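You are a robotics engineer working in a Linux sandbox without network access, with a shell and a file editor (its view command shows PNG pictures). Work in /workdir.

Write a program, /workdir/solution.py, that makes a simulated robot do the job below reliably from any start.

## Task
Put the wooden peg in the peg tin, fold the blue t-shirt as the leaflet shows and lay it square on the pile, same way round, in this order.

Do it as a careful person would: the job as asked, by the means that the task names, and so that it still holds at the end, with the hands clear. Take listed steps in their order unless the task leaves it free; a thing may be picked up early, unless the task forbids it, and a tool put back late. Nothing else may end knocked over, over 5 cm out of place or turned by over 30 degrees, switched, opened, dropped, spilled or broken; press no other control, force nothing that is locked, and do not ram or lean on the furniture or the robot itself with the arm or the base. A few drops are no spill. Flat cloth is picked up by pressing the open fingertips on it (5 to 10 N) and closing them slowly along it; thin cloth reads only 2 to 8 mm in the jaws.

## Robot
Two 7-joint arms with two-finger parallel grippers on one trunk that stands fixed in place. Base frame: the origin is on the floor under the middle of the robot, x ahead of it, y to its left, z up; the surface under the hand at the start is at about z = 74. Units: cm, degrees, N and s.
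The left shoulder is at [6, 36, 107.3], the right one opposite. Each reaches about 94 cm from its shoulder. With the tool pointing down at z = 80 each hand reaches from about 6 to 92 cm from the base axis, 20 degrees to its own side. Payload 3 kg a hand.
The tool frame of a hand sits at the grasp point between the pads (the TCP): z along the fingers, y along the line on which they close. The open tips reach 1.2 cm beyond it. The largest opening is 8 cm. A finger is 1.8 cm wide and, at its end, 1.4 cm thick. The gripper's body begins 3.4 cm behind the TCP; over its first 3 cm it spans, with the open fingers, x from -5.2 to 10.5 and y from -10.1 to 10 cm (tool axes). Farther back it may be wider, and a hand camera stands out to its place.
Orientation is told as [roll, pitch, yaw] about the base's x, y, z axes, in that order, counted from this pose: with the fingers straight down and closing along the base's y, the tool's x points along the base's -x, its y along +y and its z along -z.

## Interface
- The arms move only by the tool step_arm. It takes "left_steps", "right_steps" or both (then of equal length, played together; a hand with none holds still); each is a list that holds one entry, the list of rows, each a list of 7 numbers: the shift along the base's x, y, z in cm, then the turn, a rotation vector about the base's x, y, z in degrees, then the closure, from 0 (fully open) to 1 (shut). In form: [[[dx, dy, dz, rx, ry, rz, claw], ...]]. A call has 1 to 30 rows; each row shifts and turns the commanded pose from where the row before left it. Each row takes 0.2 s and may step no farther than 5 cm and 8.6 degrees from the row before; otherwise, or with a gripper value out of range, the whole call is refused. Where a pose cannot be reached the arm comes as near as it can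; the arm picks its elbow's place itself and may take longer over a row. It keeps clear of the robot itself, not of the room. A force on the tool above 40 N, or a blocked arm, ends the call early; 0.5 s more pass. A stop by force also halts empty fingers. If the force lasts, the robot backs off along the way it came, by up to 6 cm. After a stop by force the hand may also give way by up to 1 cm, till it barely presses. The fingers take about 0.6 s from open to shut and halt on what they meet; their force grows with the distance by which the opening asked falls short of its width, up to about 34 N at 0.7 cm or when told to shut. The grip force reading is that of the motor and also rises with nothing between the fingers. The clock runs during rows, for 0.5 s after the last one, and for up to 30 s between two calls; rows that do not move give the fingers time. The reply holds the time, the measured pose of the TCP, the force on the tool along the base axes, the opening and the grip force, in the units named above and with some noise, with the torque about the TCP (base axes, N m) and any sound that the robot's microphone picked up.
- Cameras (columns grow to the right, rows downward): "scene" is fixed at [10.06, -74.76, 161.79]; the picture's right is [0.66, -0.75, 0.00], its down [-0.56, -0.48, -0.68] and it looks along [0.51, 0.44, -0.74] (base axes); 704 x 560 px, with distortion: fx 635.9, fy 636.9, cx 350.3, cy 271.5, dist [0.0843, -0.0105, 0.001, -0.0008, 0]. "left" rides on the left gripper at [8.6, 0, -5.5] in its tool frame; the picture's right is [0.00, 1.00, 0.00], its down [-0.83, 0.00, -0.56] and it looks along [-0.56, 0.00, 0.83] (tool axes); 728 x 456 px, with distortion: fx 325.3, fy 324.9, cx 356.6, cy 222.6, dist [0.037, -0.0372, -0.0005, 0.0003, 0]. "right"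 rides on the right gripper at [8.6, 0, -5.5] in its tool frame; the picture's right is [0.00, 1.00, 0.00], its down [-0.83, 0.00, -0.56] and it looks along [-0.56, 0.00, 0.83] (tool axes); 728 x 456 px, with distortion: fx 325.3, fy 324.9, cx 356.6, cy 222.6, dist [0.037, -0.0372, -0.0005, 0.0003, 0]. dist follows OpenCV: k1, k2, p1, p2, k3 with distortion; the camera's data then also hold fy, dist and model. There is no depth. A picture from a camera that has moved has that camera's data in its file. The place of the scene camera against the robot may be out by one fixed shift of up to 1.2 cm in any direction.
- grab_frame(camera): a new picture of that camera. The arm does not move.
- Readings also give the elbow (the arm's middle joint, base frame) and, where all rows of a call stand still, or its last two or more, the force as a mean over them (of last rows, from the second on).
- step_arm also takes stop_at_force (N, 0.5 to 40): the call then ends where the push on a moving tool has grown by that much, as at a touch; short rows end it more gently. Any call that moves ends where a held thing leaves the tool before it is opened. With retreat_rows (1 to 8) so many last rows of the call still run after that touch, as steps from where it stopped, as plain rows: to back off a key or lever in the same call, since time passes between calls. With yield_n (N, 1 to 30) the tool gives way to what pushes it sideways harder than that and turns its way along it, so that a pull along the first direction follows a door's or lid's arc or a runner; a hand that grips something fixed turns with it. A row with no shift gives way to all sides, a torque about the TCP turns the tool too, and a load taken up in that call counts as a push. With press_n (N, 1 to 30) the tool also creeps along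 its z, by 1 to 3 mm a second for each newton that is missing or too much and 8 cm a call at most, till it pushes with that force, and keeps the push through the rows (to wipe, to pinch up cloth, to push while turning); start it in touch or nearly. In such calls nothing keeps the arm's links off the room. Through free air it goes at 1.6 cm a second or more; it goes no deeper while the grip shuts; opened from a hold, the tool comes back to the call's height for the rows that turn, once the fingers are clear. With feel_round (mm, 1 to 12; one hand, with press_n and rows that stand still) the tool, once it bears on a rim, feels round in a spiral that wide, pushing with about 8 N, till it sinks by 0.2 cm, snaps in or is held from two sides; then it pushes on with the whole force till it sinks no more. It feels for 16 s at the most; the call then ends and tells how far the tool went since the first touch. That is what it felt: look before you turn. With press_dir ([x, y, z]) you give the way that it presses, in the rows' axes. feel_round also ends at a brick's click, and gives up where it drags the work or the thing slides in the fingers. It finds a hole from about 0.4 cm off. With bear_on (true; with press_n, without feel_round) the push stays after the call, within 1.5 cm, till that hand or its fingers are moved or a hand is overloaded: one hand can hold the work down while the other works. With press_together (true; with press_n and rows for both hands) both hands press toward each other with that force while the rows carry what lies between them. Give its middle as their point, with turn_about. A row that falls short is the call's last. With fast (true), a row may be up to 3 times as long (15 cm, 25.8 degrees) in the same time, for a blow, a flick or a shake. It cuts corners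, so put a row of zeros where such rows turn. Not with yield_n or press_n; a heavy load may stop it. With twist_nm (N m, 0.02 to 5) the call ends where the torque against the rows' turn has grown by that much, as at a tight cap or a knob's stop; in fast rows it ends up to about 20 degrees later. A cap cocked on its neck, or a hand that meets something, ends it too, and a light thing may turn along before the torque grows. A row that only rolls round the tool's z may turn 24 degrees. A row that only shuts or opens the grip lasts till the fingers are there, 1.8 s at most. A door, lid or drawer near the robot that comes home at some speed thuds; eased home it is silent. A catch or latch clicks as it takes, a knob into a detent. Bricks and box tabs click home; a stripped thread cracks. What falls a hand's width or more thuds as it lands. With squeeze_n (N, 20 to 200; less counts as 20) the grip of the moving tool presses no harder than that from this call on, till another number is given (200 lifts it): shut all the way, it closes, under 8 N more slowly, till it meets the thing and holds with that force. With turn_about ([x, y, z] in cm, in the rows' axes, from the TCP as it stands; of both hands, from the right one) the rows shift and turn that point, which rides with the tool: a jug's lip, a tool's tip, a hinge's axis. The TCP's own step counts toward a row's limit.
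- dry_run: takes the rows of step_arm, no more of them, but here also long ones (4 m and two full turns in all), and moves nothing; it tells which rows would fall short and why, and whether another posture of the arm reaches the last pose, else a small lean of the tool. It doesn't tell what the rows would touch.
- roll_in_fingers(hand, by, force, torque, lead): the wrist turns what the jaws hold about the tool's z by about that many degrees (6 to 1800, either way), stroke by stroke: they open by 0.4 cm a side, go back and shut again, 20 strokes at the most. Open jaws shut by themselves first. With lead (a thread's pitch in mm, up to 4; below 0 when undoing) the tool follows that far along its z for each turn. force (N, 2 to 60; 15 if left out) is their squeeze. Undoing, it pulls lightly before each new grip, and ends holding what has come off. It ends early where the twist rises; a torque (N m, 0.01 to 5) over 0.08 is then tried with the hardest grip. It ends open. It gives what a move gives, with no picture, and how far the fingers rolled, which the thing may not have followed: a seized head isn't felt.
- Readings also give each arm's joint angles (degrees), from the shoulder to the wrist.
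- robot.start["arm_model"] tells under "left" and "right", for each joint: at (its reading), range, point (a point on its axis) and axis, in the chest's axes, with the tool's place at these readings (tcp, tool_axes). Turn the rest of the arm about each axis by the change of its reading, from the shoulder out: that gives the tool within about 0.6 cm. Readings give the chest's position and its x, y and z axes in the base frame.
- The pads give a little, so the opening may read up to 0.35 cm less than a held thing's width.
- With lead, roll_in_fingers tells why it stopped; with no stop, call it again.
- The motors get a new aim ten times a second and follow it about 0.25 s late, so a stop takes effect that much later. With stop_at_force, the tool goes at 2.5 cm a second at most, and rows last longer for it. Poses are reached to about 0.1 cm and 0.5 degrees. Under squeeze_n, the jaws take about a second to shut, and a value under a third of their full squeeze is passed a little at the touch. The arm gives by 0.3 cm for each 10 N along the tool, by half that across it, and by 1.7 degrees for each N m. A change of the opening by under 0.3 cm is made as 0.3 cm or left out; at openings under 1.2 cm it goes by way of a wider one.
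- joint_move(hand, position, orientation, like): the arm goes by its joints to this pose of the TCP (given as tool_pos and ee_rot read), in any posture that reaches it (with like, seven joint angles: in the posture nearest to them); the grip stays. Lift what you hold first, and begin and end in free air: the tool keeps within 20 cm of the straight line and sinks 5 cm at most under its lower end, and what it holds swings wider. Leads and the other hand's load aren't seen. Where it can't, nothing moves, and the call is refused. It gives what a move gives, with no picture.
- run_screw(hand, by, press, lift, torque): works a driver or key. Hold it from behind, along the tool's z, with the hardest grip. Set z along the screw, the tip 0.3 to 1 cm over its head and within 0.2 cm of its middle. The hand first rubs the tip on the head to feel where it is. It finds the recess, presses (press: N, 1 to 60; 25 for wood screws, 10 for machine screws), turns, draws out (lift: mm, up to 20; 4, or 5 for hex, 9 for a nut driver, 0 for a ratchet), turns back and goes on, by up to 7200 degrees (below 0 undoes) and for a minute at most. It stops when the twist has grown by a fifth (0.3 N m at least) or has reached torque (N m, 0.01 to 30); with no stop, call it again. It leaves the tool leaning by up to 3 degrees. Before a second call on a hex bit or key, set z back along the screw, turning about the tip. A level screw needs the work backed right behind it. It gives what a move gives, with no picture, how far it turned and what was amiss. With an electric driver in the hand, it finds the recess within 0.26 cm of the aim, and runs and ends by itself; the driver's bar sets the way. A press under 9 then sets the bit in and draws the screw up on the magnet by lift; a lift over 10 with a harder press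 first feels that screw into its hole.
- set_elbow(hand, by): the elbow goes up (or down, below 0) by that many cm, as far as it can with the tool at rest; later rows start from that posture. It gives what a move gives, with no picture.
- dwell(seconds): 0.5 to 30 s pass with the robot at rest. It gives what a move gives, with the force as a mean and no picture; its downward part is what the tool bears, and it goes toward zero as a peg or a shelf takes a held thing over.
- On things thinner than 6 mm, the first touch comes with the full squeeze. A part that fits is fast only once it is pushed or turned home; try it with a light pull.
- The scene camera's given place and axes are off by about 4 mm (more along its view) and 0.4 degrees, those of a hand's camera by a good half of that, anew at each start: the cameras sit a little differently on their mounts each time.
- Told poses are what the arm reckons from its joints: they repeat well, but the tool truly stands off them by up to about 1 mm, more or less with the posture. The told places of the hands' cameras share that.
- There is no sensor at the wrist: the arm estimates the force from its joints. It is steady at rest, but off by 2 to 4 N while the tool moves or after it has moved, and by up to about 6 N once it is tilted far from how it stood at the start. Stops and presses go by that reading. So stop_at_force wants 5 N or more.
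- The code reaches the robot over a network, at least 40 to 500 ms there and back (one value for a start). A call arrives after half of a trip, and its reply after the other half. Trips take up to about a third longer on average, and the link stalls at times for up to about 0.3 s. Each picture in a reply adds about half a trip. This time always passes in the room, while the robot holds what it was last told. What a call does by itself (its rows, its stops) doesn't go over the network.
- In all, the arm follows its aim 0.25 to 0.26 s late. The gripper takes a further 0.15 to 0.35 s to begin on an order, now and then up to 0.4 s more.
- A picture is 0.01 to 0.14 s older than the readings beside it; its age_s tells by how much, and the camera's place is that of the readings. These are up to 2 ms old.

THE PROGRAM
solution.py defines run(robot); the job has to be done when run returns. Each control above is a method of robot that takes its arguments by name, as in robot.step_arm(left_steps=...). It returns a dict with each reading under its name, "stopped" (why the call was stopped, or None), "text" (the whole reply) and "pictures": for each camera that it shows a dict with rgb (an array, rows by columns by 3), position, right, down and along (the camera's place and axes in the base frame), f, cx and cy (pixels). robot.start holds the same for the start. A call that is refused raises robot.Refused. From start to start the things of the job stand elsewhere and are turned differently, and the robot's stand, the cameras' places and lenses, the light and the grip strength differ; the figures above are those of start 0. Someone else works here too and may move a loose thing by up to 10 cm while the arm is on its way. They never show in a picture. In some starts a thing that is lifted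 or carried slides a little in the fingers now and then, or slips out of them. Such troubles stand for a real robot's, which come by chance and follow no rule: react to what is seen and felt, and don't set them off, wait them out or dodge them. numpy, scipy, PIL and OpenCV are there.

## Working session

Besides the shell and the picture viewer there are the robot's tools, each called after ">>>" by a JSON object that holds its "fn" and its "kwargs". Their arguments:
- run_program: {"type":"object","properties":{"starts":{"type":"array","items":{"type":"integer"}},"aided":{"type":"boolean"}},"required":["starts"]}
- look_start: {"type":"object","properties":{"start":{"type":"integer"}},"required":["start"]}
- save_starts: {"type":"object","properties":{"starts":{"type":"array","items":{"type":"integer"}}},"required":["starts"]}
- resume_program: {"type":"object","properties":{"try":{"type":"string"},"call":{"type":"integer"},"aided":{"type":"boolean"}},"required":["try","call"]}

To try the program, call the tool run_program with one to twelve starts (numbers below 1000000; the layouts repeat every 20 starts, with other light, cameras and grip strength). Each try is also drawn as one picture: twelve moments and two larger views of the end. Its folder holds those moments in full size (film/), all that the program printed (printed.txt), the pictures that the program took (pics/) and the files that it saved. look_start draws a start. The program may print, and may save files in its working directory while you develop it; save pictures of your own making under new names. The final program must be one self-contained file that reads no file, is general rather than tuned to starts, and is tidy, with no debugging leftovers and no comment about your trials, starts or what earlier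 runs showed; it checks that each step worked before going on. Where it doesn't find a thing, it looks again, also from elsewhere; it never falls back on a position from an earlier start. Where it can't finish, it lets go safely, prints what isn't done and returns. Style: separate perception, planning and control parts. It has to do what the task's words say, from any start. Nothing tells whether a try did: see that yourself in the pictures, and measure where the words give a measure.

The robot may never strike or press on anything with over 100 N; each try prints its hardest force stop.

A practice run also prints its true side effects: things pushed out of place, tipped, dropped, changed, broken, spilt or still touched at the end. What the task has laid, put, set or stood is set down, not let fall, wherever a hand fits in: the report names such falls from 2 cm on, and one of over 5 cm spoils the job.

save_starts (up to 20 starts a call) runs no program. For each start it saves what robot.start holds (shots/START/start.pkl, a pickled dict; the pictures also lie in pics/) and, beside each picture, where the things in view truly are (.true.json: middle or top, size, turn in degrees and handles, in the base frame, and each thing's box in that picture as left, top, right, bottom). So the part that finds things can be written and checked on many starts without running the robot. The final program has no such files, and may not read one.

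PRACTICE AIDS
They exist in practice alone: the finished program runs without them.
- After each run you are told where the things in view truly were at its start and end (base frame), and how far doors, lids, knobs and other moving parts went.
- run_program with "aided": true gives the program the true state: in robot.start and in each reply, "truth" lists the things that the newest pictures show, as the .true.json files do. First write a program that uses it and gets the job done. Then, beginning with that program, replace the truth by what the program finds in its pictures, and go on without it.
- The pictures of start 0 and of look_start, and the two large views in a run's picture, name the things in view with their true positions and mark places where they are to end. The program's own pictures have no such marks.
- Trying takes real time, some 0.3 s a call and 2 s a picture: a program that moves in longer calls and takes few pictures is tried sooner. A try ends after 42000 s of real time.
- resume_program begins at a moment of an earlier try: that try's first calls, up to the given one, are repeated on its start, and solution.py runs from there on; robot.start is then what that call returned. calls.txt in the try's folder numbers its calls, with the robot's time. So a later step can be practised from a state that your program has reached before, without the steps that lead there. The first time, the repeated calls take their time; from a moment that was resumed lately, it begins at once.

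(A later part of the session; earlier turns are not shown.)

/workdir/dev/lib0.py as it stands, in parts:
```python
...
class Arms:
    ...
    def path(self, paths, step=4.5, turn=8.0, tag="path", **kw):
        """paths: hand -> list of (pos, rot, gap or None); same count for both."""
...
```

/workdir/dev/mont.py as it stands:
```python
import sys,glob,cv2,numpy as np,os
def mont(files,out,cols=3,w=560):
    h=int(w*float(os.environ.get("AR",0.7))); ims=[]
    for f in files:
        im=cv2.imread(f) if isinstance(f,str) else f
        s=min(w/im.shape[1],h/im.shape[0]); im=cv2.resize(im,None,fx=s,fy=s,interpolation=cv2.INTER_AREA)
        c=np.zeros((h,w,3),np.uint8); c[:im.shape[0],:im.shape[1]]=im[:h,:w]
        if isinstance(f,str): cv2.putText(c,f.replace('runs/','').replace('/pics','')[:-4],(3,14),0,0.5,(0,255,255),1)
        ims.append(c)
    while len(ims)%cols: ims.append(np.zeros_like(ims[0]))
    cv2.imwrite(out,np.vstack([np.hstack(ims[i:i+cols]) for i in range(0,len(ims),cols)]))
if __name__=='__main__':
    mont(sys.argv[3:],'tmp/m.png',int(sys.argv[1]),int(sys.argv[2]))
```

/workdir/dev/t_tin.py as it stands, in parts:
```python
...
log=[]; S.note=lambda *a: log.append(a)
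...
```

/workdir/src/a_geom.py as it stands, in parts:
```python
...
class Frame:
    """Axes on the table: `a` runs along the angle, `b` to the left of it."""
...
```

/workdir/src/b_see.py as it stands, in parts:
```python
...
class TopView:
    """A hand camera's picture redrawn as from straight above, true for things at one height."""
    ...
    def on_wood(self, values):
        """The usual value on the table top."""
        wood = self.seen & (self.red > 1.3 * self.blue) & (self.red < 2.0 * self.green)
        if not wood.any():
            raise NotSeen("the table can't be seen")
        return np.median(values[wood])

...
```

```bash
cd /workdir && head -40 runs/014_start17/log.txt | cut -c1-260; ls runs/014_start17 runs/014_start17/pics | head -80
```

```text
layout 17 {'cuff_more': -1.2, 'cuff_back': 0.0, 'lay_lean': 22.0, 'lay_bow': 0.3, 'lay_from': 14.0, 'pk_lean': 9.0}
t=1.9 run/put_peg_in_tin/follow | l [47.8, 14.0, 114.8] [0, 20, 0] F[2, -1, 1] gap 7.99 gf 0 q[14, -4, 9, 107, 8, 94, 23] | r [48.8, -31.9, 114.8] [0, 20, 0] F[-1, 2, -1] gap 7.99 gf 0 q[8, -10, -3, 114, 1, 95, 5]
t=3.0 put_peg_in_tin/look/follow | l [47.8, 14.0, 114.8] [0, 20, 0] F[1, 1, 0] gap 7.99 gf 0 q[14, -3, 9, 107, 8, 94, 23]
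   truth {'centre': [47.1, -10.4, 74.2], 'top_z': 75.0, 'own_corners': [[25.5, -29.1, 74.2], [22.6, 4.1, 74.2], [56.3, 15.7, 74.3], [60.8, -34.6, 74.3]], 'neck': [67.3, -8.6, 74.2]}
tin score 0.55 [58.7 26.4]
t=5.0 put_peg_in_tin/look/follow | l [47.8, 14.0, 114.8] [0, 20, 0] F[1, 1, 0] gap 7.99 gf 0 q[14, -3, 9, 107, 8, 94, 23]
   truth {'centre': [47.1, -10.4, 74.2], 'top_z': 75.0, 'own_corners': [[25.5, -29.1, 74.2], [22.6, 4.1, 74.2], [56.3, 15.7, 74.3], [60.8, -34.6, 74.3]], 'neck': [67.3, -8.6, 74.2]}
peg score 0.79 [47.2 24. ] 65.0
t=9.1 pick_up_peg/look/follow | l [49.3, 24.1, 90.8] [0, 20, 0] F[2, 1, 1] gap 7.99 gf 0 q[9, 8, 4, 131, 4, 61, 11]
peg score 0.8 [47.4 24.2] 65.0
t=12.9 put_peg_in_tin/pick_up_peg/follow | l [48.0, 25.4, 82.1] [-2, 22, 65] F[0, -2, 1] gap 3.81 gf 0 q[6, 12, 3, 144, 39, 35, 40]
peg score 0.85 [47.4 24.2] 65.0
t=18.1 put_peg_in_tin/pick_up_peg/feel_along | l [48.1, 25.5, 75.0] [-2, 22, 64] F[2, -1, 1] gap 3.81 gf 0 q[4, 24, 6, 141, 47, 27, 31]
   !! ["stopped in row 8 (left hand): the force on the tool changed by as much as was asked; the commanded pose now lies on the row's line, as far along as the tool got"]
t=19.6 put_peg_in_tin/pick_up_peg/set_gap | l [48.0, 25.5, 75.0] [-2, 22, 64] F[2, 0, 1] gap 1.29 gf 35 q[5, 24, 6, 141, 46, 27, 31]
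t=21.4 put_peg_in_tin/pick_up_peg/carry | l [48.0, 25.5, 85.0] [-2, 22, 64] F[2, -1, -2] gap 1.16 gf 35 q[6, 7, 2, 145, 36, 38, 43]
t=26.6 look_at_tin/look/carry | l [65.2, 22.8, 90.9] [0, 20, -100] F[2, -1, 1] gap 1.16 gf 35 q[8, 23, 11, 111, -31, 53, -62]
tin score 0.71 [59.05 26.15]
t=29.8 put_peg_in_tin/set_peg_down/carry | l [58.4, 23.4, 84.1] [0, -28, -101] F[3, -2, 0] gap 1.16 gf 35 q[-27, 26, 34, 127, 24, 37, -116]
tin score 0.72 [59.05 26.  ]
t=33.4 put_peg_in_tin/set_peg_down/feel_along | l [58.6, 23.6, 80.6] [0, -28, -100] F[3, -3, 1] gap 1.16 gf 35 q[-25, 30, 32, 126, 23, 33, -116]
   !! ["stopped in row 6 (left hand): the force on the tool changed by as much as was asked; the commanded pose now lies on the row's line, as far along as the tool got"]
t=34.8 put_peg_in_tin/set_peg_down/set_gap | l [58.6, 23.6, 80.6] [0, -28, -100] F[4, -2, 0] gap 2.65 gf 0 q[-25, 30, 32, 126, 23, 33, -116]
t=36.4 put_peg_in_tin/set_peg_down/follow | l [58.5, 23.6, 89.6] [0, -28, -100] F[3, -2, -1] gap 2.65 gf 0 q[-29, 18, 36, 128, 26, 43, -114]
t=38.8 look_at_tin/look/follow | l [58.7, 24.0, 90.8] [0, 20, -100] F[0, -2, 2] gap 7.99 gf 0 q[-2, 14, 21, 126, -33, 49, -59]
tin score 0.56 [59.25 26.35]
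tin share 0.3822148577740956
t=43.9 survey/look/follow | l [40.0, 41.9, 99.0] [0, 0, 0] F[2, -1, 0] gap 7.99 gf 0 q[-16, -32, 6, 160, 4, 51, -13] | r [47.7, -32.0, 122.7] [0, 20, 0] F[-1, 2, -2] gap 7.99 gf 0 q[8, -11, -3, 103, 1, 107, 5]
   truth {'centre': [47.1, -10.4, 74.2], 'top_z': 75.0, 'own_corners': [[25.5, -29.1, 74.2], [22.6, 4.1, 74.2], [56.3, 15.7, 74.3], [60.8, -34.6, 74.3]], 'neck': [67.3, -8.6, 74.2]}
t=46.7 look_at_shirt/look/follow | l [39.9, 41.9, 99.0] [0, 0, 0] F[1, -1, 2] gap 7.99 gf 0 q[-16, -32, 6, 160, 4, 51, -13] | r [44.9, -10.5, 114.8] [0, 20, 0] F[-1, 1, -1] gap 7.99 gf 0 q[17, -5, 11, 109, 10, 94, 27]
   truth {'centre': [47.1, -10.4, 74.2], 'top_z': 75.0, 'own_corners': [[25.5, -29.1, 74.2], [22.6, 4.1, 74.2], [56.3, 15.7, 74.3], [60.8, -34.6, 74.3]], 'neck': [67.3, -8.6, 74.2]}
mismatch 0.3978497604614585
SHOW flat [ 24.01 -12.32] ang 5.1 len 44.13 left 16.32..16.35 right -16.32..-16.35 ext 25.5 25.5 a0 0.0 hemang -0.2
Room(tin=array([59.25, 26.35]), leaflet=array([ 72.52398508, -32.04033291]), front=np.float64(22.592733928743524)) Frame(origin=array([ 40.32398508, -57.24033291]), angle=14.117637772355874)
t=51.2 fold_side/reach_in/follow | l [25.1, 3.1, 76.9] [-4, 0, 5] F[1, -1, 0] gap 7.99 gf 0 q[27, 18, 22, 156, -45, 6, 97]
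t=54.5 fold_side/reach_in/follow | r [53.7, 13.9, 76.9] [-3, 0, 38] F[-3, 1, -1] gap 7.99 gf 0 q[36, 49, 13, 91, -19, 43, 21]
t=55.7 fold_side/take/follow | l [25.2, 3.1, 76.9] [-4, 0, 5] F[2, 0, 0] gap 7.99 gf 0 q[27, 18, 22, 156, -45, 6, 97] | r [53.7, 13.8, 76.9] [-3, 0, 38] F[-3, 1, -1] gap 7.99 gf 0 q[36, 49, 13, 91, -19, 43, 21]
edge offset left 0.3500000000000001
edge offset right 0.10000000000000009
t=59.1 fold_side/take/follow | l [25.1, 3.5, 74.7] [-4, 0, 5] F[0, 0, 1] gap 3.71 gf 0 q[38, 22, 10, 155, -50, 2, 101] | r [53.6, 14.0, 74.8] [-4, 0, 38] F[-1, 3, 0] gap 3.67 gf 0 q[37, 52, 12, 89, -20, 42, 22]
runs/014_start17:
calls.txt
film
film.png
log.txt
o01_flat.jpg
o02_side.jpg
o03_side.jpg
o04_strip.jpg
o05_hem.jpg
o06_pile.jpg
o07_pile.jpg
o08_turned.jpg
pics
printed.txt
s01_left.jpg
s02_right.jpg
s03_left.jpg
s04_right.jpg
s05_left.jpg
s06_right.jpg
s07_left.jpg
s08_right.jpg
s09_left.jpg
s10_right.jpg
s11_left.jpg
s12_right.jpg
s13_left.jpg
s14_right.jpg
s15_left.jpg
s16_right.jpg
s17_scene.jpg
solution.py

runs/014_start17/pics:
000_left.json
000_left.png
000_right.json
000_right.png
000_scene.json
000_scene.png
003_left.json
003_left.png
006_left.json
006_left.png
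008_left.json
008_left.png
011_left.json
011_left.png
018_left.json
018_left.png
020_left.json
020_left.png
027_left.json
027_left.png
028_left.json
028_left.png
031_right.json
031_right.png
033_right.json
033_right.png
038_left.json
038_left.png
039_right.json
039_right.png
045_left.json
045_left.png
046_right.json
046_right.png
049_left.json
049_left.png
050_right.json
050_right.png
055_right.json
055_right.png
060_left.json
060_left.png
061_right.json
061_right.png
067_left.json
```

```bash
cd /workdir && for k in 3 4; do grep -n -B4 -A6 '!!' runs/014_start$k/log.txt | grep -v truth | sed -n 1,60p | cut -c1-330 | grep -A8 -B5 -i "pinch " | head -30; echo; done
```

```text
27-t=34.9 survey/look/follow | l [39.9, 41.9, 99.1] [0, 0, 0] F[2, 2, 0] gap 8.01 gf 0 q[-16, -32, 7, 160, 5, 51, -14] | r [47.7, -32.0, 122.7] [0, 20, 0] F[0, -2, 0] gap 8.01 gf 0 q[6, -11, -1, 103, 1, 107, 5]
--
38-edge offset right -0.09999999999999964
39-t=47.0 fold_side/take/follow | l [26.8, -4.8, 74.7] [-3, 0, 0] F[0, 1, 1] gap 3.67 gf 0 q[32, 29, 22, 142, -43, 12, 94] | r [56.5, 3.7, 74.8] [-4, 0, 33] F[1, -1, 1] gap 3.67 gf 0 q[29, 44, 10, 103, -19, 35, 18]
40-t=48.8 fold_side/take/press | l [26.8, -4.9, 74.2] [-3, 0, 0] F[1, 2, 8] gap 3.67 gf 1 q[33, 30, 21, 141, -44, 12, 95] | r [56.6, 3.7, 74.2] [-3, 0, 33] F[-2, -3, 7] gap 3.67 gf 0 q[29, 45, 10, 102, -19, 34, 18]
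41-t=50.0 fold_side/take/pinch | l [26.8, -5.2, 74.2] [-3, 0, 0] F[2, 2, 3] gap 2.10 gf 0 q[33, 30, 22, 140, -44, 13, 95] | r [56.7, 3.6, 74.2] [-3, 0, 33] F[0, -1, 3] gap 2.31 gf 0 q[29, 45, 10, 103, -19, 34, 18]
42:   !! ['stops so far: 1, the hardest at 46 N', 'stopped in row 3 (left hand): the force on the tool passed its limit at 46 N (the readings are from after the stop); the commanded pose is now the measured one']
43-PINCH AGAIN ['left', 'right']
44-t=52.1 fold_side/take/follow | l [26.8, -5.1, 75.2] [-3, 0, 0] F[2, 2, 0] gap 0.21 gf 43 q[31, 28, 24, 141, -42, 13, 93] | r [56.7, 3.6, 75.1] [-3, 0, 33] F[0, 0, 0] gap 0.21 gf 43 q[29, 44, 10, 103, -18, 35, 18]
45:   !! ['stops so far: 1, the hardest at 46 N']
46-t=54.0 fold_side/take/set_gap | l [26.8, -5.1, 75.2] [-3, 0, 0] F[2, 2, 0] gap 7.98 gf 0 q[31, 28, 24, 141, -42, 13, 93] | r [56.7, 3.6, 75.1] [-3, 0, 33] F[0, 0, 0] gap 8.01 gf 0 q[29, 44, 10, 103, -18, 35, 18]
47:   !! ['stops so far: 1, the hardest at 46 N']
48-t=55.0 fold_side/take/follow | l [26.9, -5.0, 76.9] [-3, 0, 0] F[0, 2, -1] gap 7.98 gf 0 q[28, 25, 27, 143, -39, 15, 90] | r [56.7, 3.5, 76.9] [-4, 0, 33] F[1, -1, 0] gap 8.01 gf 0 q[28, 42, 11, 104, -18, 37, 18]
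49:   !! ['stops so far: 1, the hardest at 46 N']
50-edge offset left -0.04999999999999982
51-edge offset right 1.2000000000000002
52-t=57.4 fold_side/take/follow | l [26.7, -5.2, 74.7] [-4, 0, 0] F[0, 1, -1] gap 4.17 gf 0 q[32, 29, 22, 141, -42, 12, 94] | r [56.1, 4.6, 74.8] [-3, 0, 33] F[0, -1, 1] gap 4.20 gf 0 q[30, 44, 10, 103, -18, 35, 19]
53:   !! ['stops so far: 1, the hardest at 46 N']
54-t=59.2 fold_side/take/press | l [26.7, -5.2, 74.2] [-3, 0, 0] F[-1, 4, 8] gap 4.20 gf 1 q[34, 30, 21, 141, -43, 12, 94] | r [56.0, 4.6, 74.2] [-3, 0, 33] F[-1, -3, 9] gap 4.17 gf 0 q[30, 45, 10, 102, -18, 34, 19]
55:   !! ['stops so far: 1, the hardest at 46 N']
56-t=62.1 fold_side/take/pinch | l [26.7, -7.1, 74.2] [-4, 0, 0] F[2, 4, 7] gap 0.28 gf 21 q[34, 31, 22, 138, -42, 13, 94] | r [57.2, 3.1, 74.2] [-3, 0, 33] F[-2, 1, 8] gap 0.38 gf 13 q[28, 45, 10, 102, -18, 34, 17]
57:   !! ['stops so far: 1, the hardest at 46 N']
58-t=67.9 fold_shirt/fold_side/carry | l [26.9, -15.6, 75.3] [0, 0, 2] F[0, 2, 0] gap 0.28 gf 21 q[40, 37, 26, 122, -35, 28, 93] | r [58.9, -24.9, 75.2] [0, 0, -32] F[0, -1, 1] gap 0.38 gf 11 q[13, 32, -1, 127, 1, 21, 43]
59:   !! ['stops so far: 1, the hardest at 46 N']
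60-t=69.8 fold_side/let_go/set_gap | l [26.9, -15.6, 75.3] [0, 0, 2] F[0, 1, 0] gap 3.18 gf 0 q[40, 37, 26, 122, -35, 28, 93] | r [58.9, -25.0, 75.2] [0, 0, -32] F[0, -1, 0] gap 3.18 gf 0 q[13, 32, -1, 127, 1, 21, 43]
61:   !! ['stops so far: 1, the hardest at 46 N']
62-t=71.7 fold_side/let_go/follow | l [27.0, -18.7, 83.3] [0, 0, 2] F[1, 1, -1] gap 3.18 gf 0 q[36, 31, 33, 119, -28, 38, 89] | r [58.9, -27.9, 83.2] [0, 0, -32] F[0, 0, 0] gap 3.18 gf 0 q[10, 20, -1, 130, 0, 30, 40]
63:   !! ['stops so far: 1, the hardest at 46 N']
64-t=75.2 look_at_shirt/look/follow | l [40.0, 42.0, 99.0] [0, 0, 0] F[0, 1, -1] gap 8.01 gf 0 q[-10, -31, 0, 160, 0, 51, -10] | r [46.2, -20.3, 112.7] [0, 20, 0] F[0, -2, 2] gap 8.01 gf 0 q[13, -10, 5, 117, 7, 92, 17]
--

37-edge offset right -0.15937499999999982
38-t=41.8 fold_side/take/follow | l [26.2, -4.0, 74.7] [-3, 0, 5] F[0, 1, 1] gap 3.33 gf 0 q[28, 29, 25, 142, -52, 13, 106] | r [55.6, 7.1, 74.7] [-3, 0, 37] F[-1, 0, 1] gap 3.33 gf 0 q[30, 47, 13, 99, -21, 36, 18]
39-t=43.3 fold_side/take/press | l [26.2, -4.0, 74.2] [-3, 0, 5] F[1, 2, 7] gap 3.33 gf 0 q[29, 30, 24, 142, -53, 13, 107] | r [55.6, 7.1, 74.2] [-3, 0, 37] F[-3, -3, 8] gap 3.33 gf 0 q[29, 47, 13, 99, -21, 36, 18]
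40-t=44.4 fold_side/take/pinch | l [26.2, -4.2, 74.2] [-3, 0, 5] F[1, -1, 2] gap 1.92 gf 0 q[29, 30, 24, 142, -53, 13, 107] | r [55.7, 7.0, 74.3] [-3, 0, 38] F[0, 0, 2] gap 1.92 gf 0 q[29, 47, 13, 99, -21, 36, 18]
41:   !! ['stops so far: 1, the hardest at 41 N', 'stopped in row 3 (left hand): the force on the tool passed its limit at 41 N (the readings are from after the stop); the commanded pose is now the measured one']
42-PINCH AGAIN ['left', 'right']
43-t=45.9 fold_side/take/follow | l [26.2, -4.1, 75.1] [-3, 0, 5] F[0, 2, -1] gap 0.33 gf 27 q[28, 28, 26, 142, -51, 14, 105] | r [55.7, 6.9, 75.2] [-3, 0, 38] F[-1, 2, 1] gap 0.26 gf 27 q[29, 46, 13, 100, -21, 37, 18]
44:   !! ['stops so far: 1, the hardest at 41 N']
45-t=47.5 fold_side/take/set_gap | l [26.2, -4.1, 75.1] [-3, 0, 5] F[0, 2, -1] gap 7.99 gf 0 q[28, 28, 26, 142, -51, 14, 105] | r [55.7, 6.9, 75.2] [-3, 0, 38] F[-1, 2, 1] gap 7.99 gf 0 q[29, 46, 13, 100, -21, 37, 18]
46:   !! ['stops so far: 1, the hardest at 41 N']
47-t=48.4 fold_side/take/follow | l [26.2, -4.2, 76.9] [-3, 0, 5] F[1, 0, 0] gap 7.99 gf 0 q[23, 26, 31, 144, -46, 15, 101] | r [55.7, 6.9, 76.9] [-4, 0, 37] F[1, 1, -1] gap 7.99 gf 0 q[29, 44, 13, 100, -21, 39, 18]
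48:   !! ['stops so far: 1, the hardest at 41 N']
49-edge offset left 0.9703125000000004
50-edge offset right 0.3500000000000001
51-t=50.2 fold_side/take/follow | l [26.2, -3.3, 74.7] [-4, 0, 5] F[2, 0, 2] gap 3.85 gf 0 q[28, 28, 24, 144, -52, 12, 106] | r [55.4, 7.2, 74.7] [-4, 0, 38] F[0, 1, 1] gap 3.81 gf 0 q[30, 47, 12, 99, -21, 37, 18]
52:   !! ['stops so far: 1, the hardest at 41 N']
53-t=51.8 fold_side/take/press | l [26.1, -3.3, 74.2] [-3, 0, 5] F[1, 4, 9] gap 3.89 gf 0 q[29, 29, 23, 143, -53, 12, 106] | r [55.5, 7.2, 74.2] [-3, 0, 38] F[-5, -4, 10] gap 3.81 gf 0 q[30, 47, 13, 99, -21, 36, 18]
54:   !! ['stops so far: 1, the hardest at 41 N']
55-t=54.3 fold_side/take/pinch | l [26.3, -5.1, 74.2] [-4, 0, 5] F[1, 2, 9] gap 0.33 gf 5 q[30, 30, 24, 140, -52, 13, 106] | r [56.6, 6.0, 74.2] [-4, 0, 37] F[-3, 1, 8] gap 0.33 gf 27 q[29, 47, 12, 99, -21, 36, 17]
56:   !! ['stops so far: 1, the hardest at 41 N']
57-t=59.5 fold_shirt/fold_side/carry | l [27.1, -15.8, 75.4] [0, 0, 4] F[1, 1, 1] gap 0.30 gf 5 q[33, 40, 32, 121, -41, 31, 100] | r [59.5, -21.1, 75.1] [0, 0, -28] F[-1, 0, 2] gap 0.33 gf 27 q[14, 33, 2, 124, -2, 22, 45]
58:   !! ['stops so far: 1, the hardest at 41 N']
59-t=65.3 fold_side/let_go/set_gap | l [27.1, -15.8, 75.3] [0, 0, 4] F[0, 0, 0] gap 2.52 gf 0 q[33, 40, 32, 121, -41, 31, 100] | r [59.5, -21.1, 75.1] [0, 0, -28] F[0, 0, 1] gap 2.55 gf 0 q[14, 33, 2, 124, -2, 22, 45]
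60:   !! ['stops so far: 1, the hardest at 41 N']
61-t=67.0 fold_side/let_go/follow | l [27.3, -18.8, 83.4] [0, 0, 4] F[0, -1, 0] gap 2.52 gf 0 q[31, 33, 38, 118, -32, 40, 94] | r [59.7, -24.1, 83.1] [0, 0, -28] F[0, 0, 0] gap 2.55 gf 0 q[10, 22, 2, 128, -1, 31, 41]
62:   !! ['stops so far: 1, the hardest at 41 N']
63-t=70.4 look_at_shirt/look/follow | l [40.1, 41.9, 99.1] [0, 0, 0] F[-1, 1, 0] gap 7.99 gf 0 q[-18, -31, 8, 160, 5, 51, -13] | r [46.4, -18.0, 112.7] [0, 20, 0] F[-1, -1, -2] gap 7.99 gf 0 q[12, -8, 8, 116, 8, 92, 19]
--
75-edge offset right 0.08281250000000018
76-t=80.2 fold_side/take/follow | l [27.7, -33.6, 74.8] [4, 0, 4] F[0, 0, 1] gap 3.29 gf 0 q[50, 66, 34, 71, -39, 58, 94] | r [58.3, -40.4, 74.8] [4, 0, -29] F[-2, 1, 0] gap 3.29 gf 0 q[-4, 31, -1, 131, 12, 17, 13]
```

```bash
cd /workdir && P=runs/014_start17/pics; Q=runs/014_start14/pics; python3 dev/mont.py 3 560 $P/011_left.png $P/018_left.png $P/020_left.png $P/028_left.png $Q/018_left.png $Q/028_left.png; grep -h -A2 "pick_up_peg/feel_along" runs/01[1-4]_start*/log.txt | grep -v '!!' | grep -v '^--' | awk '{print $2,$7,$8,$9,$10,$15}' | sed 's/put_peg_in_tin.pick_up_peg.//' | grep -v carry | paste - - | awk '{print $2,$3,$4,$5,$12}' | paste - - - -
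```

```text
74.4] [0, 22, -40] 0.00	74.4] [0, 22, -40] 3.99	74.4] [0, 22, 22] 4.00	74.8] [0, 22, -13] 4.00
74.5] [0, 22, -90] 4.01	75.3] [0, 22, -100] 4.00	74.4] [1, 22, 3] 4.00	74.4] [0, 22, -110] 4.01
75.2] [0, 22, 65] 3.99	74.5] [0, 22, -63] 4.00	74.4] [0, 22, 23] 4.00	74.4] [0, 22, -70] 3.99
74.4] [0, 22, -75] 3.99	74.4] [0, 22, -67] 3.78	74.7] [-8, 22, -90] 3.85	74.5] [0, 22, -120] 3.81
74.5] [0, 22, -40] 3.76	75.3] [-17, 21, -106] 3.81	74.5] [0, 22, 2] 3.85	74.5] [0, 22, 20] 3.78
74.5] [0, 22, 2] 3.81	74.4] [0, 22, -27] 3.77	74.5] [0, 22, 22] 3.83	74.5] [0, 22, -18] 3.76
74.5] [0, 22, 13] 3.75	74.7] [-8, 22, -90] 3.85	74.4] [0, 22, -120] 3.81	74.5] [0, 22, -40] 3.77
75.1] [-13, 22, -17] 3.74	74.5] [0, 22, -110] 3.83	74.5] [0, 22, -62] 3.85	74.4] [0, 22, 20] 3.78
74.4] [0, 22, 2] 3.81	74.5] [0, 22, -28] 3.77	74.5] [0, 22, 22] 3.83	74.4] [0, 22, -18] 3.80
74.5] [0, 22, -75] 3.78	74.8] [-7, 22, -90] 3.85	74.4] [0, 22, -120] 3.78	74.5] [0, 22, 20] 3.85
74.4] [0, 22, -90] 3.78	75.3] [-16, 21, -106] 3.81	75.0] [-2, 22, 64] 3.78	74.5] [0, 22, 2] 3.81
74.4] [0, 22, -27] 3.77	74.4] [0, 22, 22] 3.83	74.4] [0, 22, -17] 3.76	74.5] [0, 22, 13] 3.78
74.4] [0, 22, -70] 			[ WARN:0@0.060] global loadsave.cpp:275 findDecoder imread_('runs/014_start14/pics/018_left.png'): can't open/read file: check file path/integrity
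Traceback (most recent call last):
  File "/workdir/dev/mont.py", line 13, in <module>
    mont(sys.argv[3:],'tmp/m.png',int(sys.argv[1]),int(sys.argv[2]))
    ~~~~^^^^^^^^^^^^^^^^^^^^^^^^^^^^^^^^^^^^^^^^^^^^^^^^^^^^^^^^^^^^
  File "/workdir/dev/mont.py", line 6, in mont
    s=min(w/im.shape[1],h/im.shape[0]); im=cv2.resize(im,None,fx=s,fy=s,interpolation=cv2.INTER_AREA)
            ^^^^^^^^
AttributeError: 'NoneType' object has no attribute 'shape'
```

View /workdir/tmp/m.png

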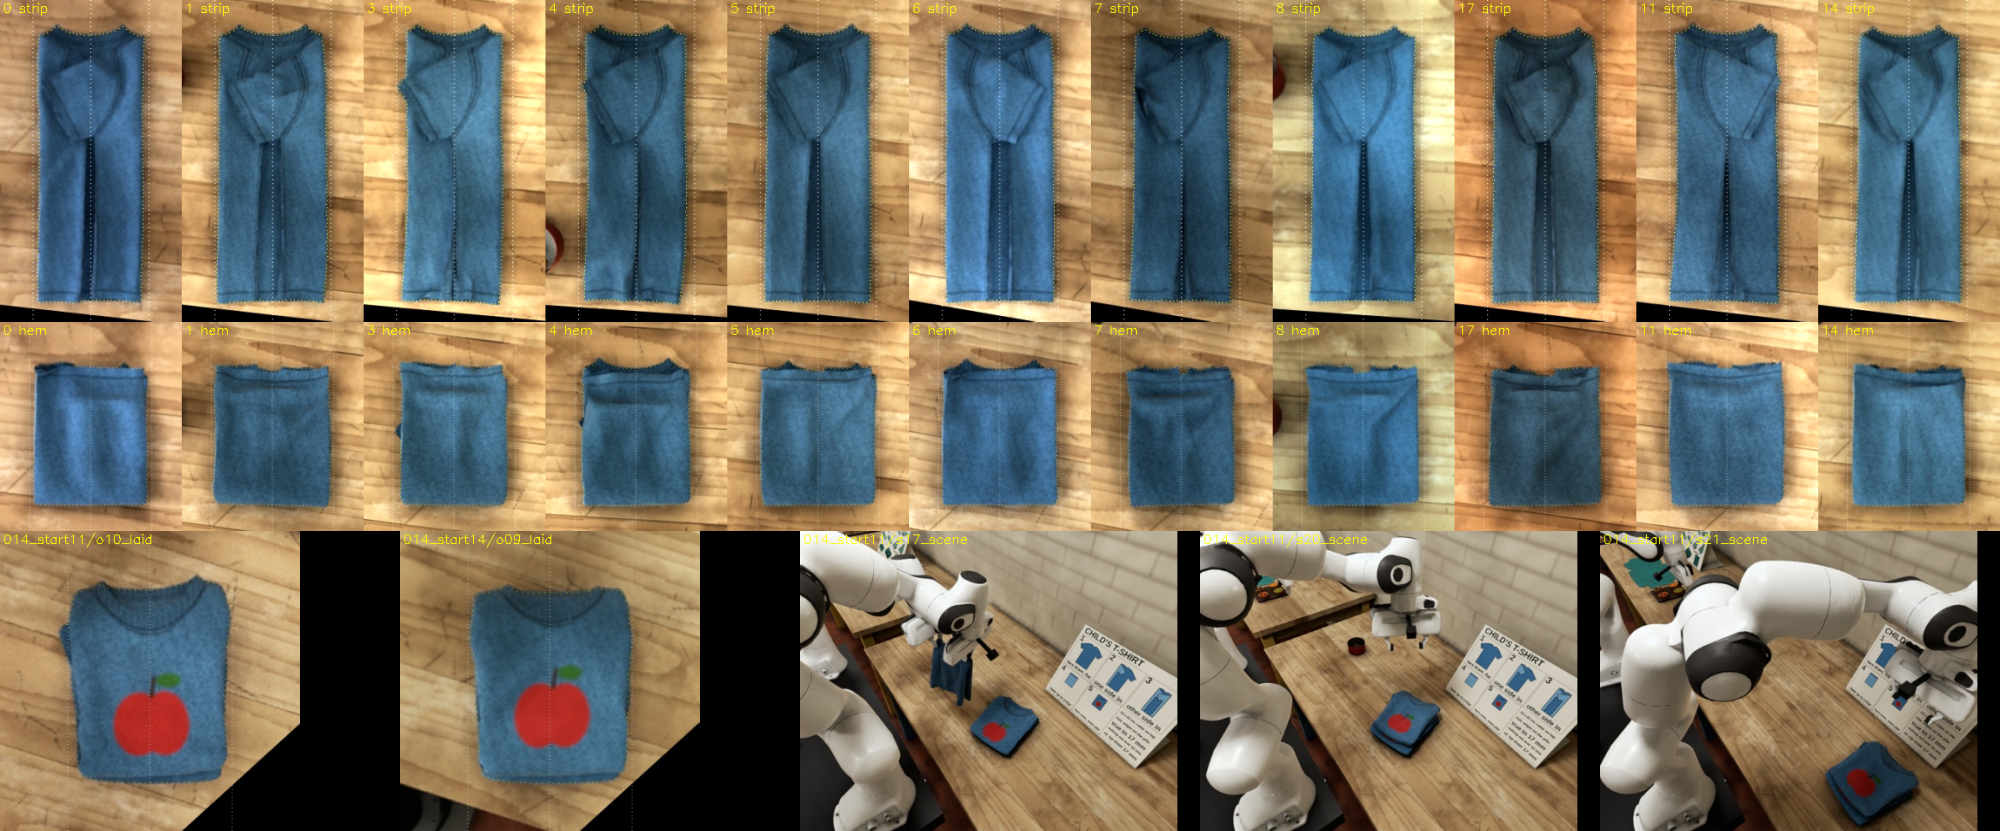

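```bash
cd /workdir && P=runs/014_start17/pics; Q=runs/014_start5/pics; python3 dev/mont.py 3 520 $P/011_left.png $P/020_left.png $P/028_left.png $Q/011_left.png $Q/020_left.png $Q/028_left.png; python3 - <<'E'
import glob,re
for f in sorted(glob.glob('/workdir/runs/01[1-4]_start*/log.txt')):
    L=open(f).read().split('\n'); o=[]
    for i,l in enumerate(L):
        m=re.match(r't=\S+ \S*(pick_up_peg|set_peg_down)/(feel_along|set_gap|carry) \| (.) \[\S+, \S+, (\S+)\].*gap (\S+).*q(\[.*?\])',l)
        if m:
            st='*' if 'stopped' in L[i+1] else ''
            if m[2]=='feel_along': o.append(m[4]+st+(' q6=%s'%m[6].split(',')[5] if m[1][0]=='p' else ''))
            elif m[1][0]=='p': o.append('g'+m[5])
        if l.startswith('tin share'): o.append('sh%.2f'%float(l.split()[-1]))
    print(f.split('/')[-2][1:].replace('_start','/'),*o,end=' || ')
E
```

```text
11/10 74.4 q6= 72 g0.00 g4.00 || 11/11 74.4 q6= 31 g1.36 g1.36 78.8* sh0.30 || 11/12 74.8* q6= 48 g1.32 g1.29 79.6* sh0.45 || 11/13 74.5 q6= 50 g1.55 g1.55 78.8 sh0.33 || 11/14 75.3* q6= 34 g1.25 g1.25 || 11/15 74.5 q6= 31 g1.52 g1.52 || 11/16 74.4 q6= 29 g1.37 g1.37 78.7 sh0.38 || 11/17 75.2* q6= 28 g1.22 g1.22 79.6* sh0.56 || 11/18 74.5 q6= 27 g1.55 g1.55 79.0* sh0.37 || 11/19 74.4 q6= 38 g1.34 g1.34 78.8 sh0.34 || 11/8 74.4 q6= 46 g1.54 g1.54 78.8* sh0.49 || 11/9 74.4 q6= 52 g1.35 g0.00 74.4 q6= 57 g1.19 g1.19 78.9* sh0.44 || 12/0 74.8 q6= 53 g1.54 g1.54 78.7 sh0.32 || 12/1 74.5 q6= 34 g1.55 g1.55 78.8 sh0.49 || 12/10 74.5 q6= 72 g1.32 g1.32 78.8 sh0.48 || 12/14 75.3* q6= 50 g1.29 g1.29 79.6* sh0.23 || 12/15 74.5 q6= 30 g1.52 g1.52 79.1* sh0.23 || 12/2 74.5 q6= 32 g1.52 g1.52 79.5* sh0.51 || 12/3 74.5 q6= 42 g1.50 g1.50 79.3* sh0.39 || 12/4 74.5 q6= 30 g1.55 g1.55 78.8* sh0.36 || 12/5 74.5 q6= 33 g1.36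 g1.36 78.9 sh0.37 || 12/6 74.5 q6= 38 g1.30 g1.30 78.9 sh0.41 || 12/7 74.5 q6= 36 g1.54 g1.54 78.9* sh0.31 || 13/0 74.8 q6= 53 g1.54 g1.54 78.7 sh0.34 || 13/1 74.4 q6= 34 g1.55 g1.55 78.9 sh0.48 || 13/10 74.5 q6= 72 g1.32 g1.32 78.8 sh0.52 || 13/12 75.1* q6= 49 g1.33 g1.33 79.1* sh0.41 || 13/16 74.5 q6= 28 g1.37 g1.37 78.7 sh0.35 || 13/18 74.5 q6= 26 g1.55 g1.55 79.0* sh0.28 || 13/2 74.4 q6= 32 g1.52 g1.52 78.9 sh0.59 || 13/3 74.4 q6= 41 g1.54 g1.54 79.0* sh0.32 || 13/4 74.5 q6= 30 g1.55 g1.55 78.7* sh0.36 || 13/5 74.4 q6= 33 g1.36 g1.36 79.0* sh0.47 || 13/6 74.4 q6= 38 g1.31 g1.31 79.1* sh0.27 || 13/9 74.5 q6= 52 g1.35 g1.35 78.9 sh0.39 || 14/0 74.8* q6= 53 g1.54 g1.54 78.8* sh0.34 || 14/1 74.4 q6= 34 g1.55 g1.55 78.7 sh0.51 || 14/11 74.4 q6= 32 g1.33 g1.33 78.8 sh0.27 || 14/13 74.4 q6= 51 g1.55 g1.55 78.8 sh0.39 || 14/14 75.3* q6= 49 g1.31 g1.31 79.5* sh0.24 || 14/17 75.0* q6= 27 g1.29 g1.16 80.6* sh0.38 || 14/3 74.5 q6= 41 g1.50 g1.50 79.2* sh0.32 || 14/4 74.4 q6= 30 g1.55 g1.55 78.7 sh0.38 || 14/5 74.4 q6= 33 g1.36 g1.36 78.8 sh0.39 || 14/6 74.4 q6= 38 g1.31 g1.31 79.0* sh0.35 || 14/7 74.5 q6= 36 g1.54 g1.54 78.9* sh0.31 || 14/8 74.4 q6= 45 g1.54 g1.54 78.8 sh0.46 || [ WARN:0@0.046] global loadsave.cpp:275 findDecoder imread_('runs/014_start5/pics/011_left.png'): can't open/read file: check file path/integrity
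Traceback (most recent call last):
  File "/workdir/dev/mont.py", line 13, in <module>
    mont(sys.argv[3:],'tmp/m.png',int(sys.argv[1]),int(sys.argv[2]))
    ~~~~^^^^^^^^^^^^^^^^^^^^^^^^^^^^^^^^^^^^^^^^^^^^^^^^^^^^^^^^^^^^
  File "/workdir/dev/mont.py", line 6, in mont
    s=min(w/im.shape[1],h/im.shape[0]); im=cv2.resize(im,None,fx=s,fy=s,interpolation=cv2.INTER_AREA)
            ^^^^^^^^
AttributeError: 'NoneType' object has no attribute 'shape'
```

View /workdir/tmp/m.png

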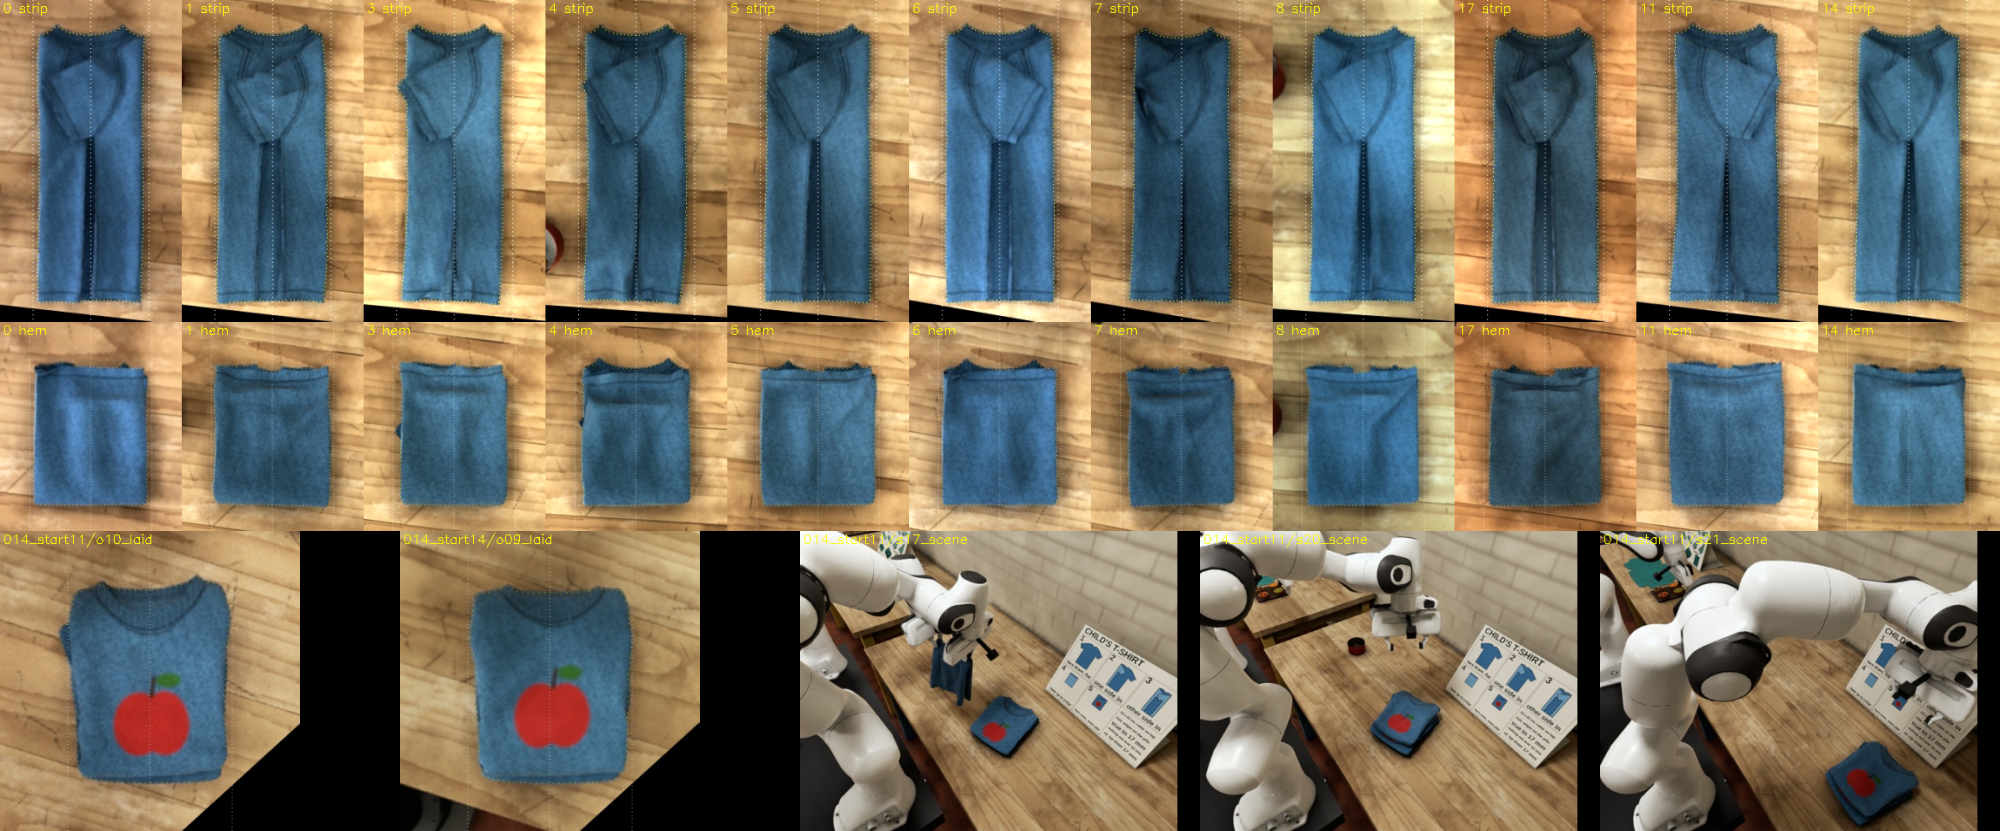

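```bash
cd /workdir && rm tmp/m.png; P=runs/014_start17/pics; python3 dev/mont.py 3 520 $P/011_left.png $P/020_left.png $P/028_left.png $(ls runs/014_start14/pics/0[0-2]*_left.png | sed -n '5p;7p;9p') && echo ok
```

```text
ok
```

View /workdir/tmp/m.png

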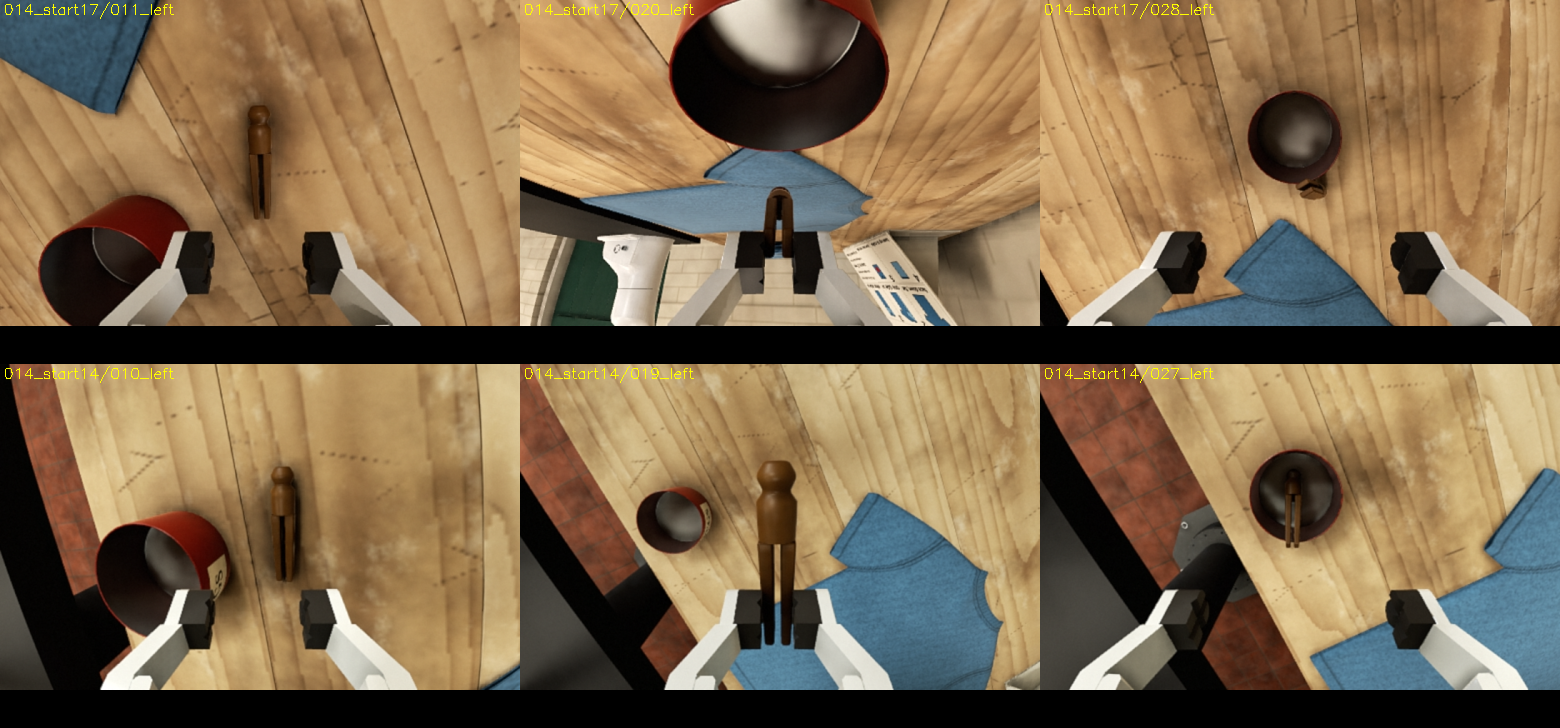

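```bash
cd /workdir && cat dev/t_tin.py | head -30; cat > dev/t_in.py <<'E'
import sys,glob,json,re,os,numpy as np,cv2
sys.path.insert(0,'/workdir'); sys.path.insert(0,'/workdir/dev'); os.chdir('/workdir/tmp'); import solution as S
os.chdir('/workdir'); S.note=lambda *a:None
from mont import mont
def load(f,gap):
    p=json.load(open(f[:-3]+'json')); p['rgb']=np.ascontiguousarray(cv2.imread(f)[:,:,::-1]); p['gap']=gap; return p
ims=[]
for d in sorted(glob.glob('runs/01[1-4]_start*')):
    t=open(d+'/log.txt').read()
    if 'tin share' not in t: continue
    t=t[:t.index('tin share')]
    n=t.count('tin score')+t.count('peg score')
    tins=[np.array(m.split(),float) for m in re.findall(r'tin score \S+ \[(.*?)\]',t)]
    fs=[f for f in sorted(glob.glob(d+'/pics/*.png')) if '/000_' not in f]
    out=[]
    for f,tin,gap in ((fs[n-3],tins[-3],1.5),(fs[n],tins[-1],8)):
        v=S.TopView(load(f,gap),S.Frame(tin,0),8.0,5.0)
        y=(v.green-v.blue)/(v.red+v.green+v.blue+40); ins=v.seen&(np.linalg.norm(v.places-tin,axis=-1)<3.5)
        r=y/v.on_wood(y); out.append('%.2f/%.2f'%(np.percentile(r[ins],50),np.percentile(r[ins],92)))
        if d[5:8] in('014','011'): ims.append(np.vstack([v.rgb[30:-30,30:-30,::-1],np.dstack([np.clip(r*200,0,255).astype(np.uint8)]*3)[30:-30,30:-30]]))
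    print(d[6:].replace('_start','/'),*out,end=' | ')
os.environ['AR']='2'; mont(ims,'tmp/m.png',16,90)
E
python3 dev/t_in.py
```

```text
import sys,glob,pickle,json,re,numpy as np,os,cv2
sys.path.insert(0,'/workdir'); os.chdir('/workdir/tmp'); import solution as S
os.chdir('/workdir')
log=[]; S.note=lambda *a: log.append(a)
def ldpic(f,gap=8):
    p=json.load(open(f[:-4]+'.json')); p['rgb']=np.ascontiguousarray(cv2.imread(f)[:,:,::-1]); p['gap']=gap; return p
_f=S.find_tin
def ft(p,n,r,l):
    log.clear()
    try: return _f(p,n,r)
    except S.NotSeen: log.append(log[-1] if log and log[-1][0]=='tin score' else ('',0.0)); return n
S.find_tin=ft
if __name__=='__main__':
  tins={8:(68.3,11.4),9:(64.4,6.1),10:(41.6,15.1),11:(57.9,12.7),12:(48.4,11.3),13:(66.2,23.1),14:(41.0,20.1),15:(42.8,26.7),16:(57.4,2.2),17:(58.8,26.1),18:(52.2,19.8),19:(33.9,17.1)}
  for k,t in tins.items():
    t=np.array(t); out=str(k)
    for f in sorted(glob.glob(f'runs/011_start{k}/pics/*left.png'))[2:9]:
        p=ldpic(f,8 if int(os.path.basename(f)[:3])<12 else 1.5)
        a=S.find_tin(p,t,2.5,-1); s=log[-1][1]
        worst=0
        for ang in range(0,360,45):
            S.find_tin(p,t+16*S.heading(ang),13,-1); worst=max(worst,log[-1][1])
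        out+=' | %.2f/%.1f f%.2f'%(s,S.distance(a,t),worst)
    print(out)
11/11 1.38/1.77 0.41/1.23 | 11/12 1.35/1.63 0.57/1.14 | 11/13 0.60/1.63 0.49/1.27 | 11/16 1.11/1.52 0.53/1.02 | 11/17 1.39/1.70 0.60/1.07 | 11/18 0.77/1.73 0.42/1.29 | 11/19 1.39/1.73 0.45/1.18 | 11/8 0.95/1.72 0.50/1.41 | 11/9 1.47/1.82 0.51/1.55 | 12/0 0.40/0.56 0.38/1.28 | 12/1 0.42/0.60 0.54/1.35 | 12/10 0.35/0.63 0.52/1.11 | 12/14 0.43/1.77 0.37/1.03 | 12/15 0.49/0.72 0.49/1.16 | 12/2 0.41/0.61 0.51/1.40 | 12/3 0.47/0.72 0.49/1.34 | 12/4 0.39/0.80 0.50/1.20 | 12/5 0.56/0.74 0.50/1.08 | 12/6 0.32/0.67 0.38/1.11 | 12/7 0.36/0.59 0.41/1.40 | 13/0 0.40/0.57 0.42/1.30 | 13/1 0.42/0.61 0.53/1.37 | 13/10 0.34/0.60 0.55/1.17 | 13/12 0.47/0.87 0.56/1.11 | 13/16 0.47/0.81 0.50/0.97 | 13/18 0.49/0.65 0.36/1.31 | 13/2 0.41/0.59 0.57/1.37 | 13/3 0.47/0.74 0.45/1.32 | 13/4 0.40/0.81 0.50/1.17 | 13/5 0.57/0.74 0.56/1.09 | 13/6 0.32/0.67 0.25/1.13 | 13/9 0.48/0.60 0.50/1.06 | 14/0 0.40/0.57 0.42/1.30 | 14/1 0.42/0.61 0.56/1.33 | 14/11 0.47/0.88 0.38/1.21 | 14/13 0.48/0.67 0.50/1.33 | 14/14 0.43/1.76 0.37/1.06 | 14/17 0.45/0.64 0.51/0.87 | 14/3 0.48/0.75 0.45/1.32 | 14/4 0.40/0.80 0.50/1.17 | 14/5 0.57/0.74 0.52/1.09 | 14/6 0.32/0.67 0.34/1.12 | 14/7 0.36/0.58 0.41/1.38 | 14/8 0.44/0.65 0.48/1.46 | 
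```

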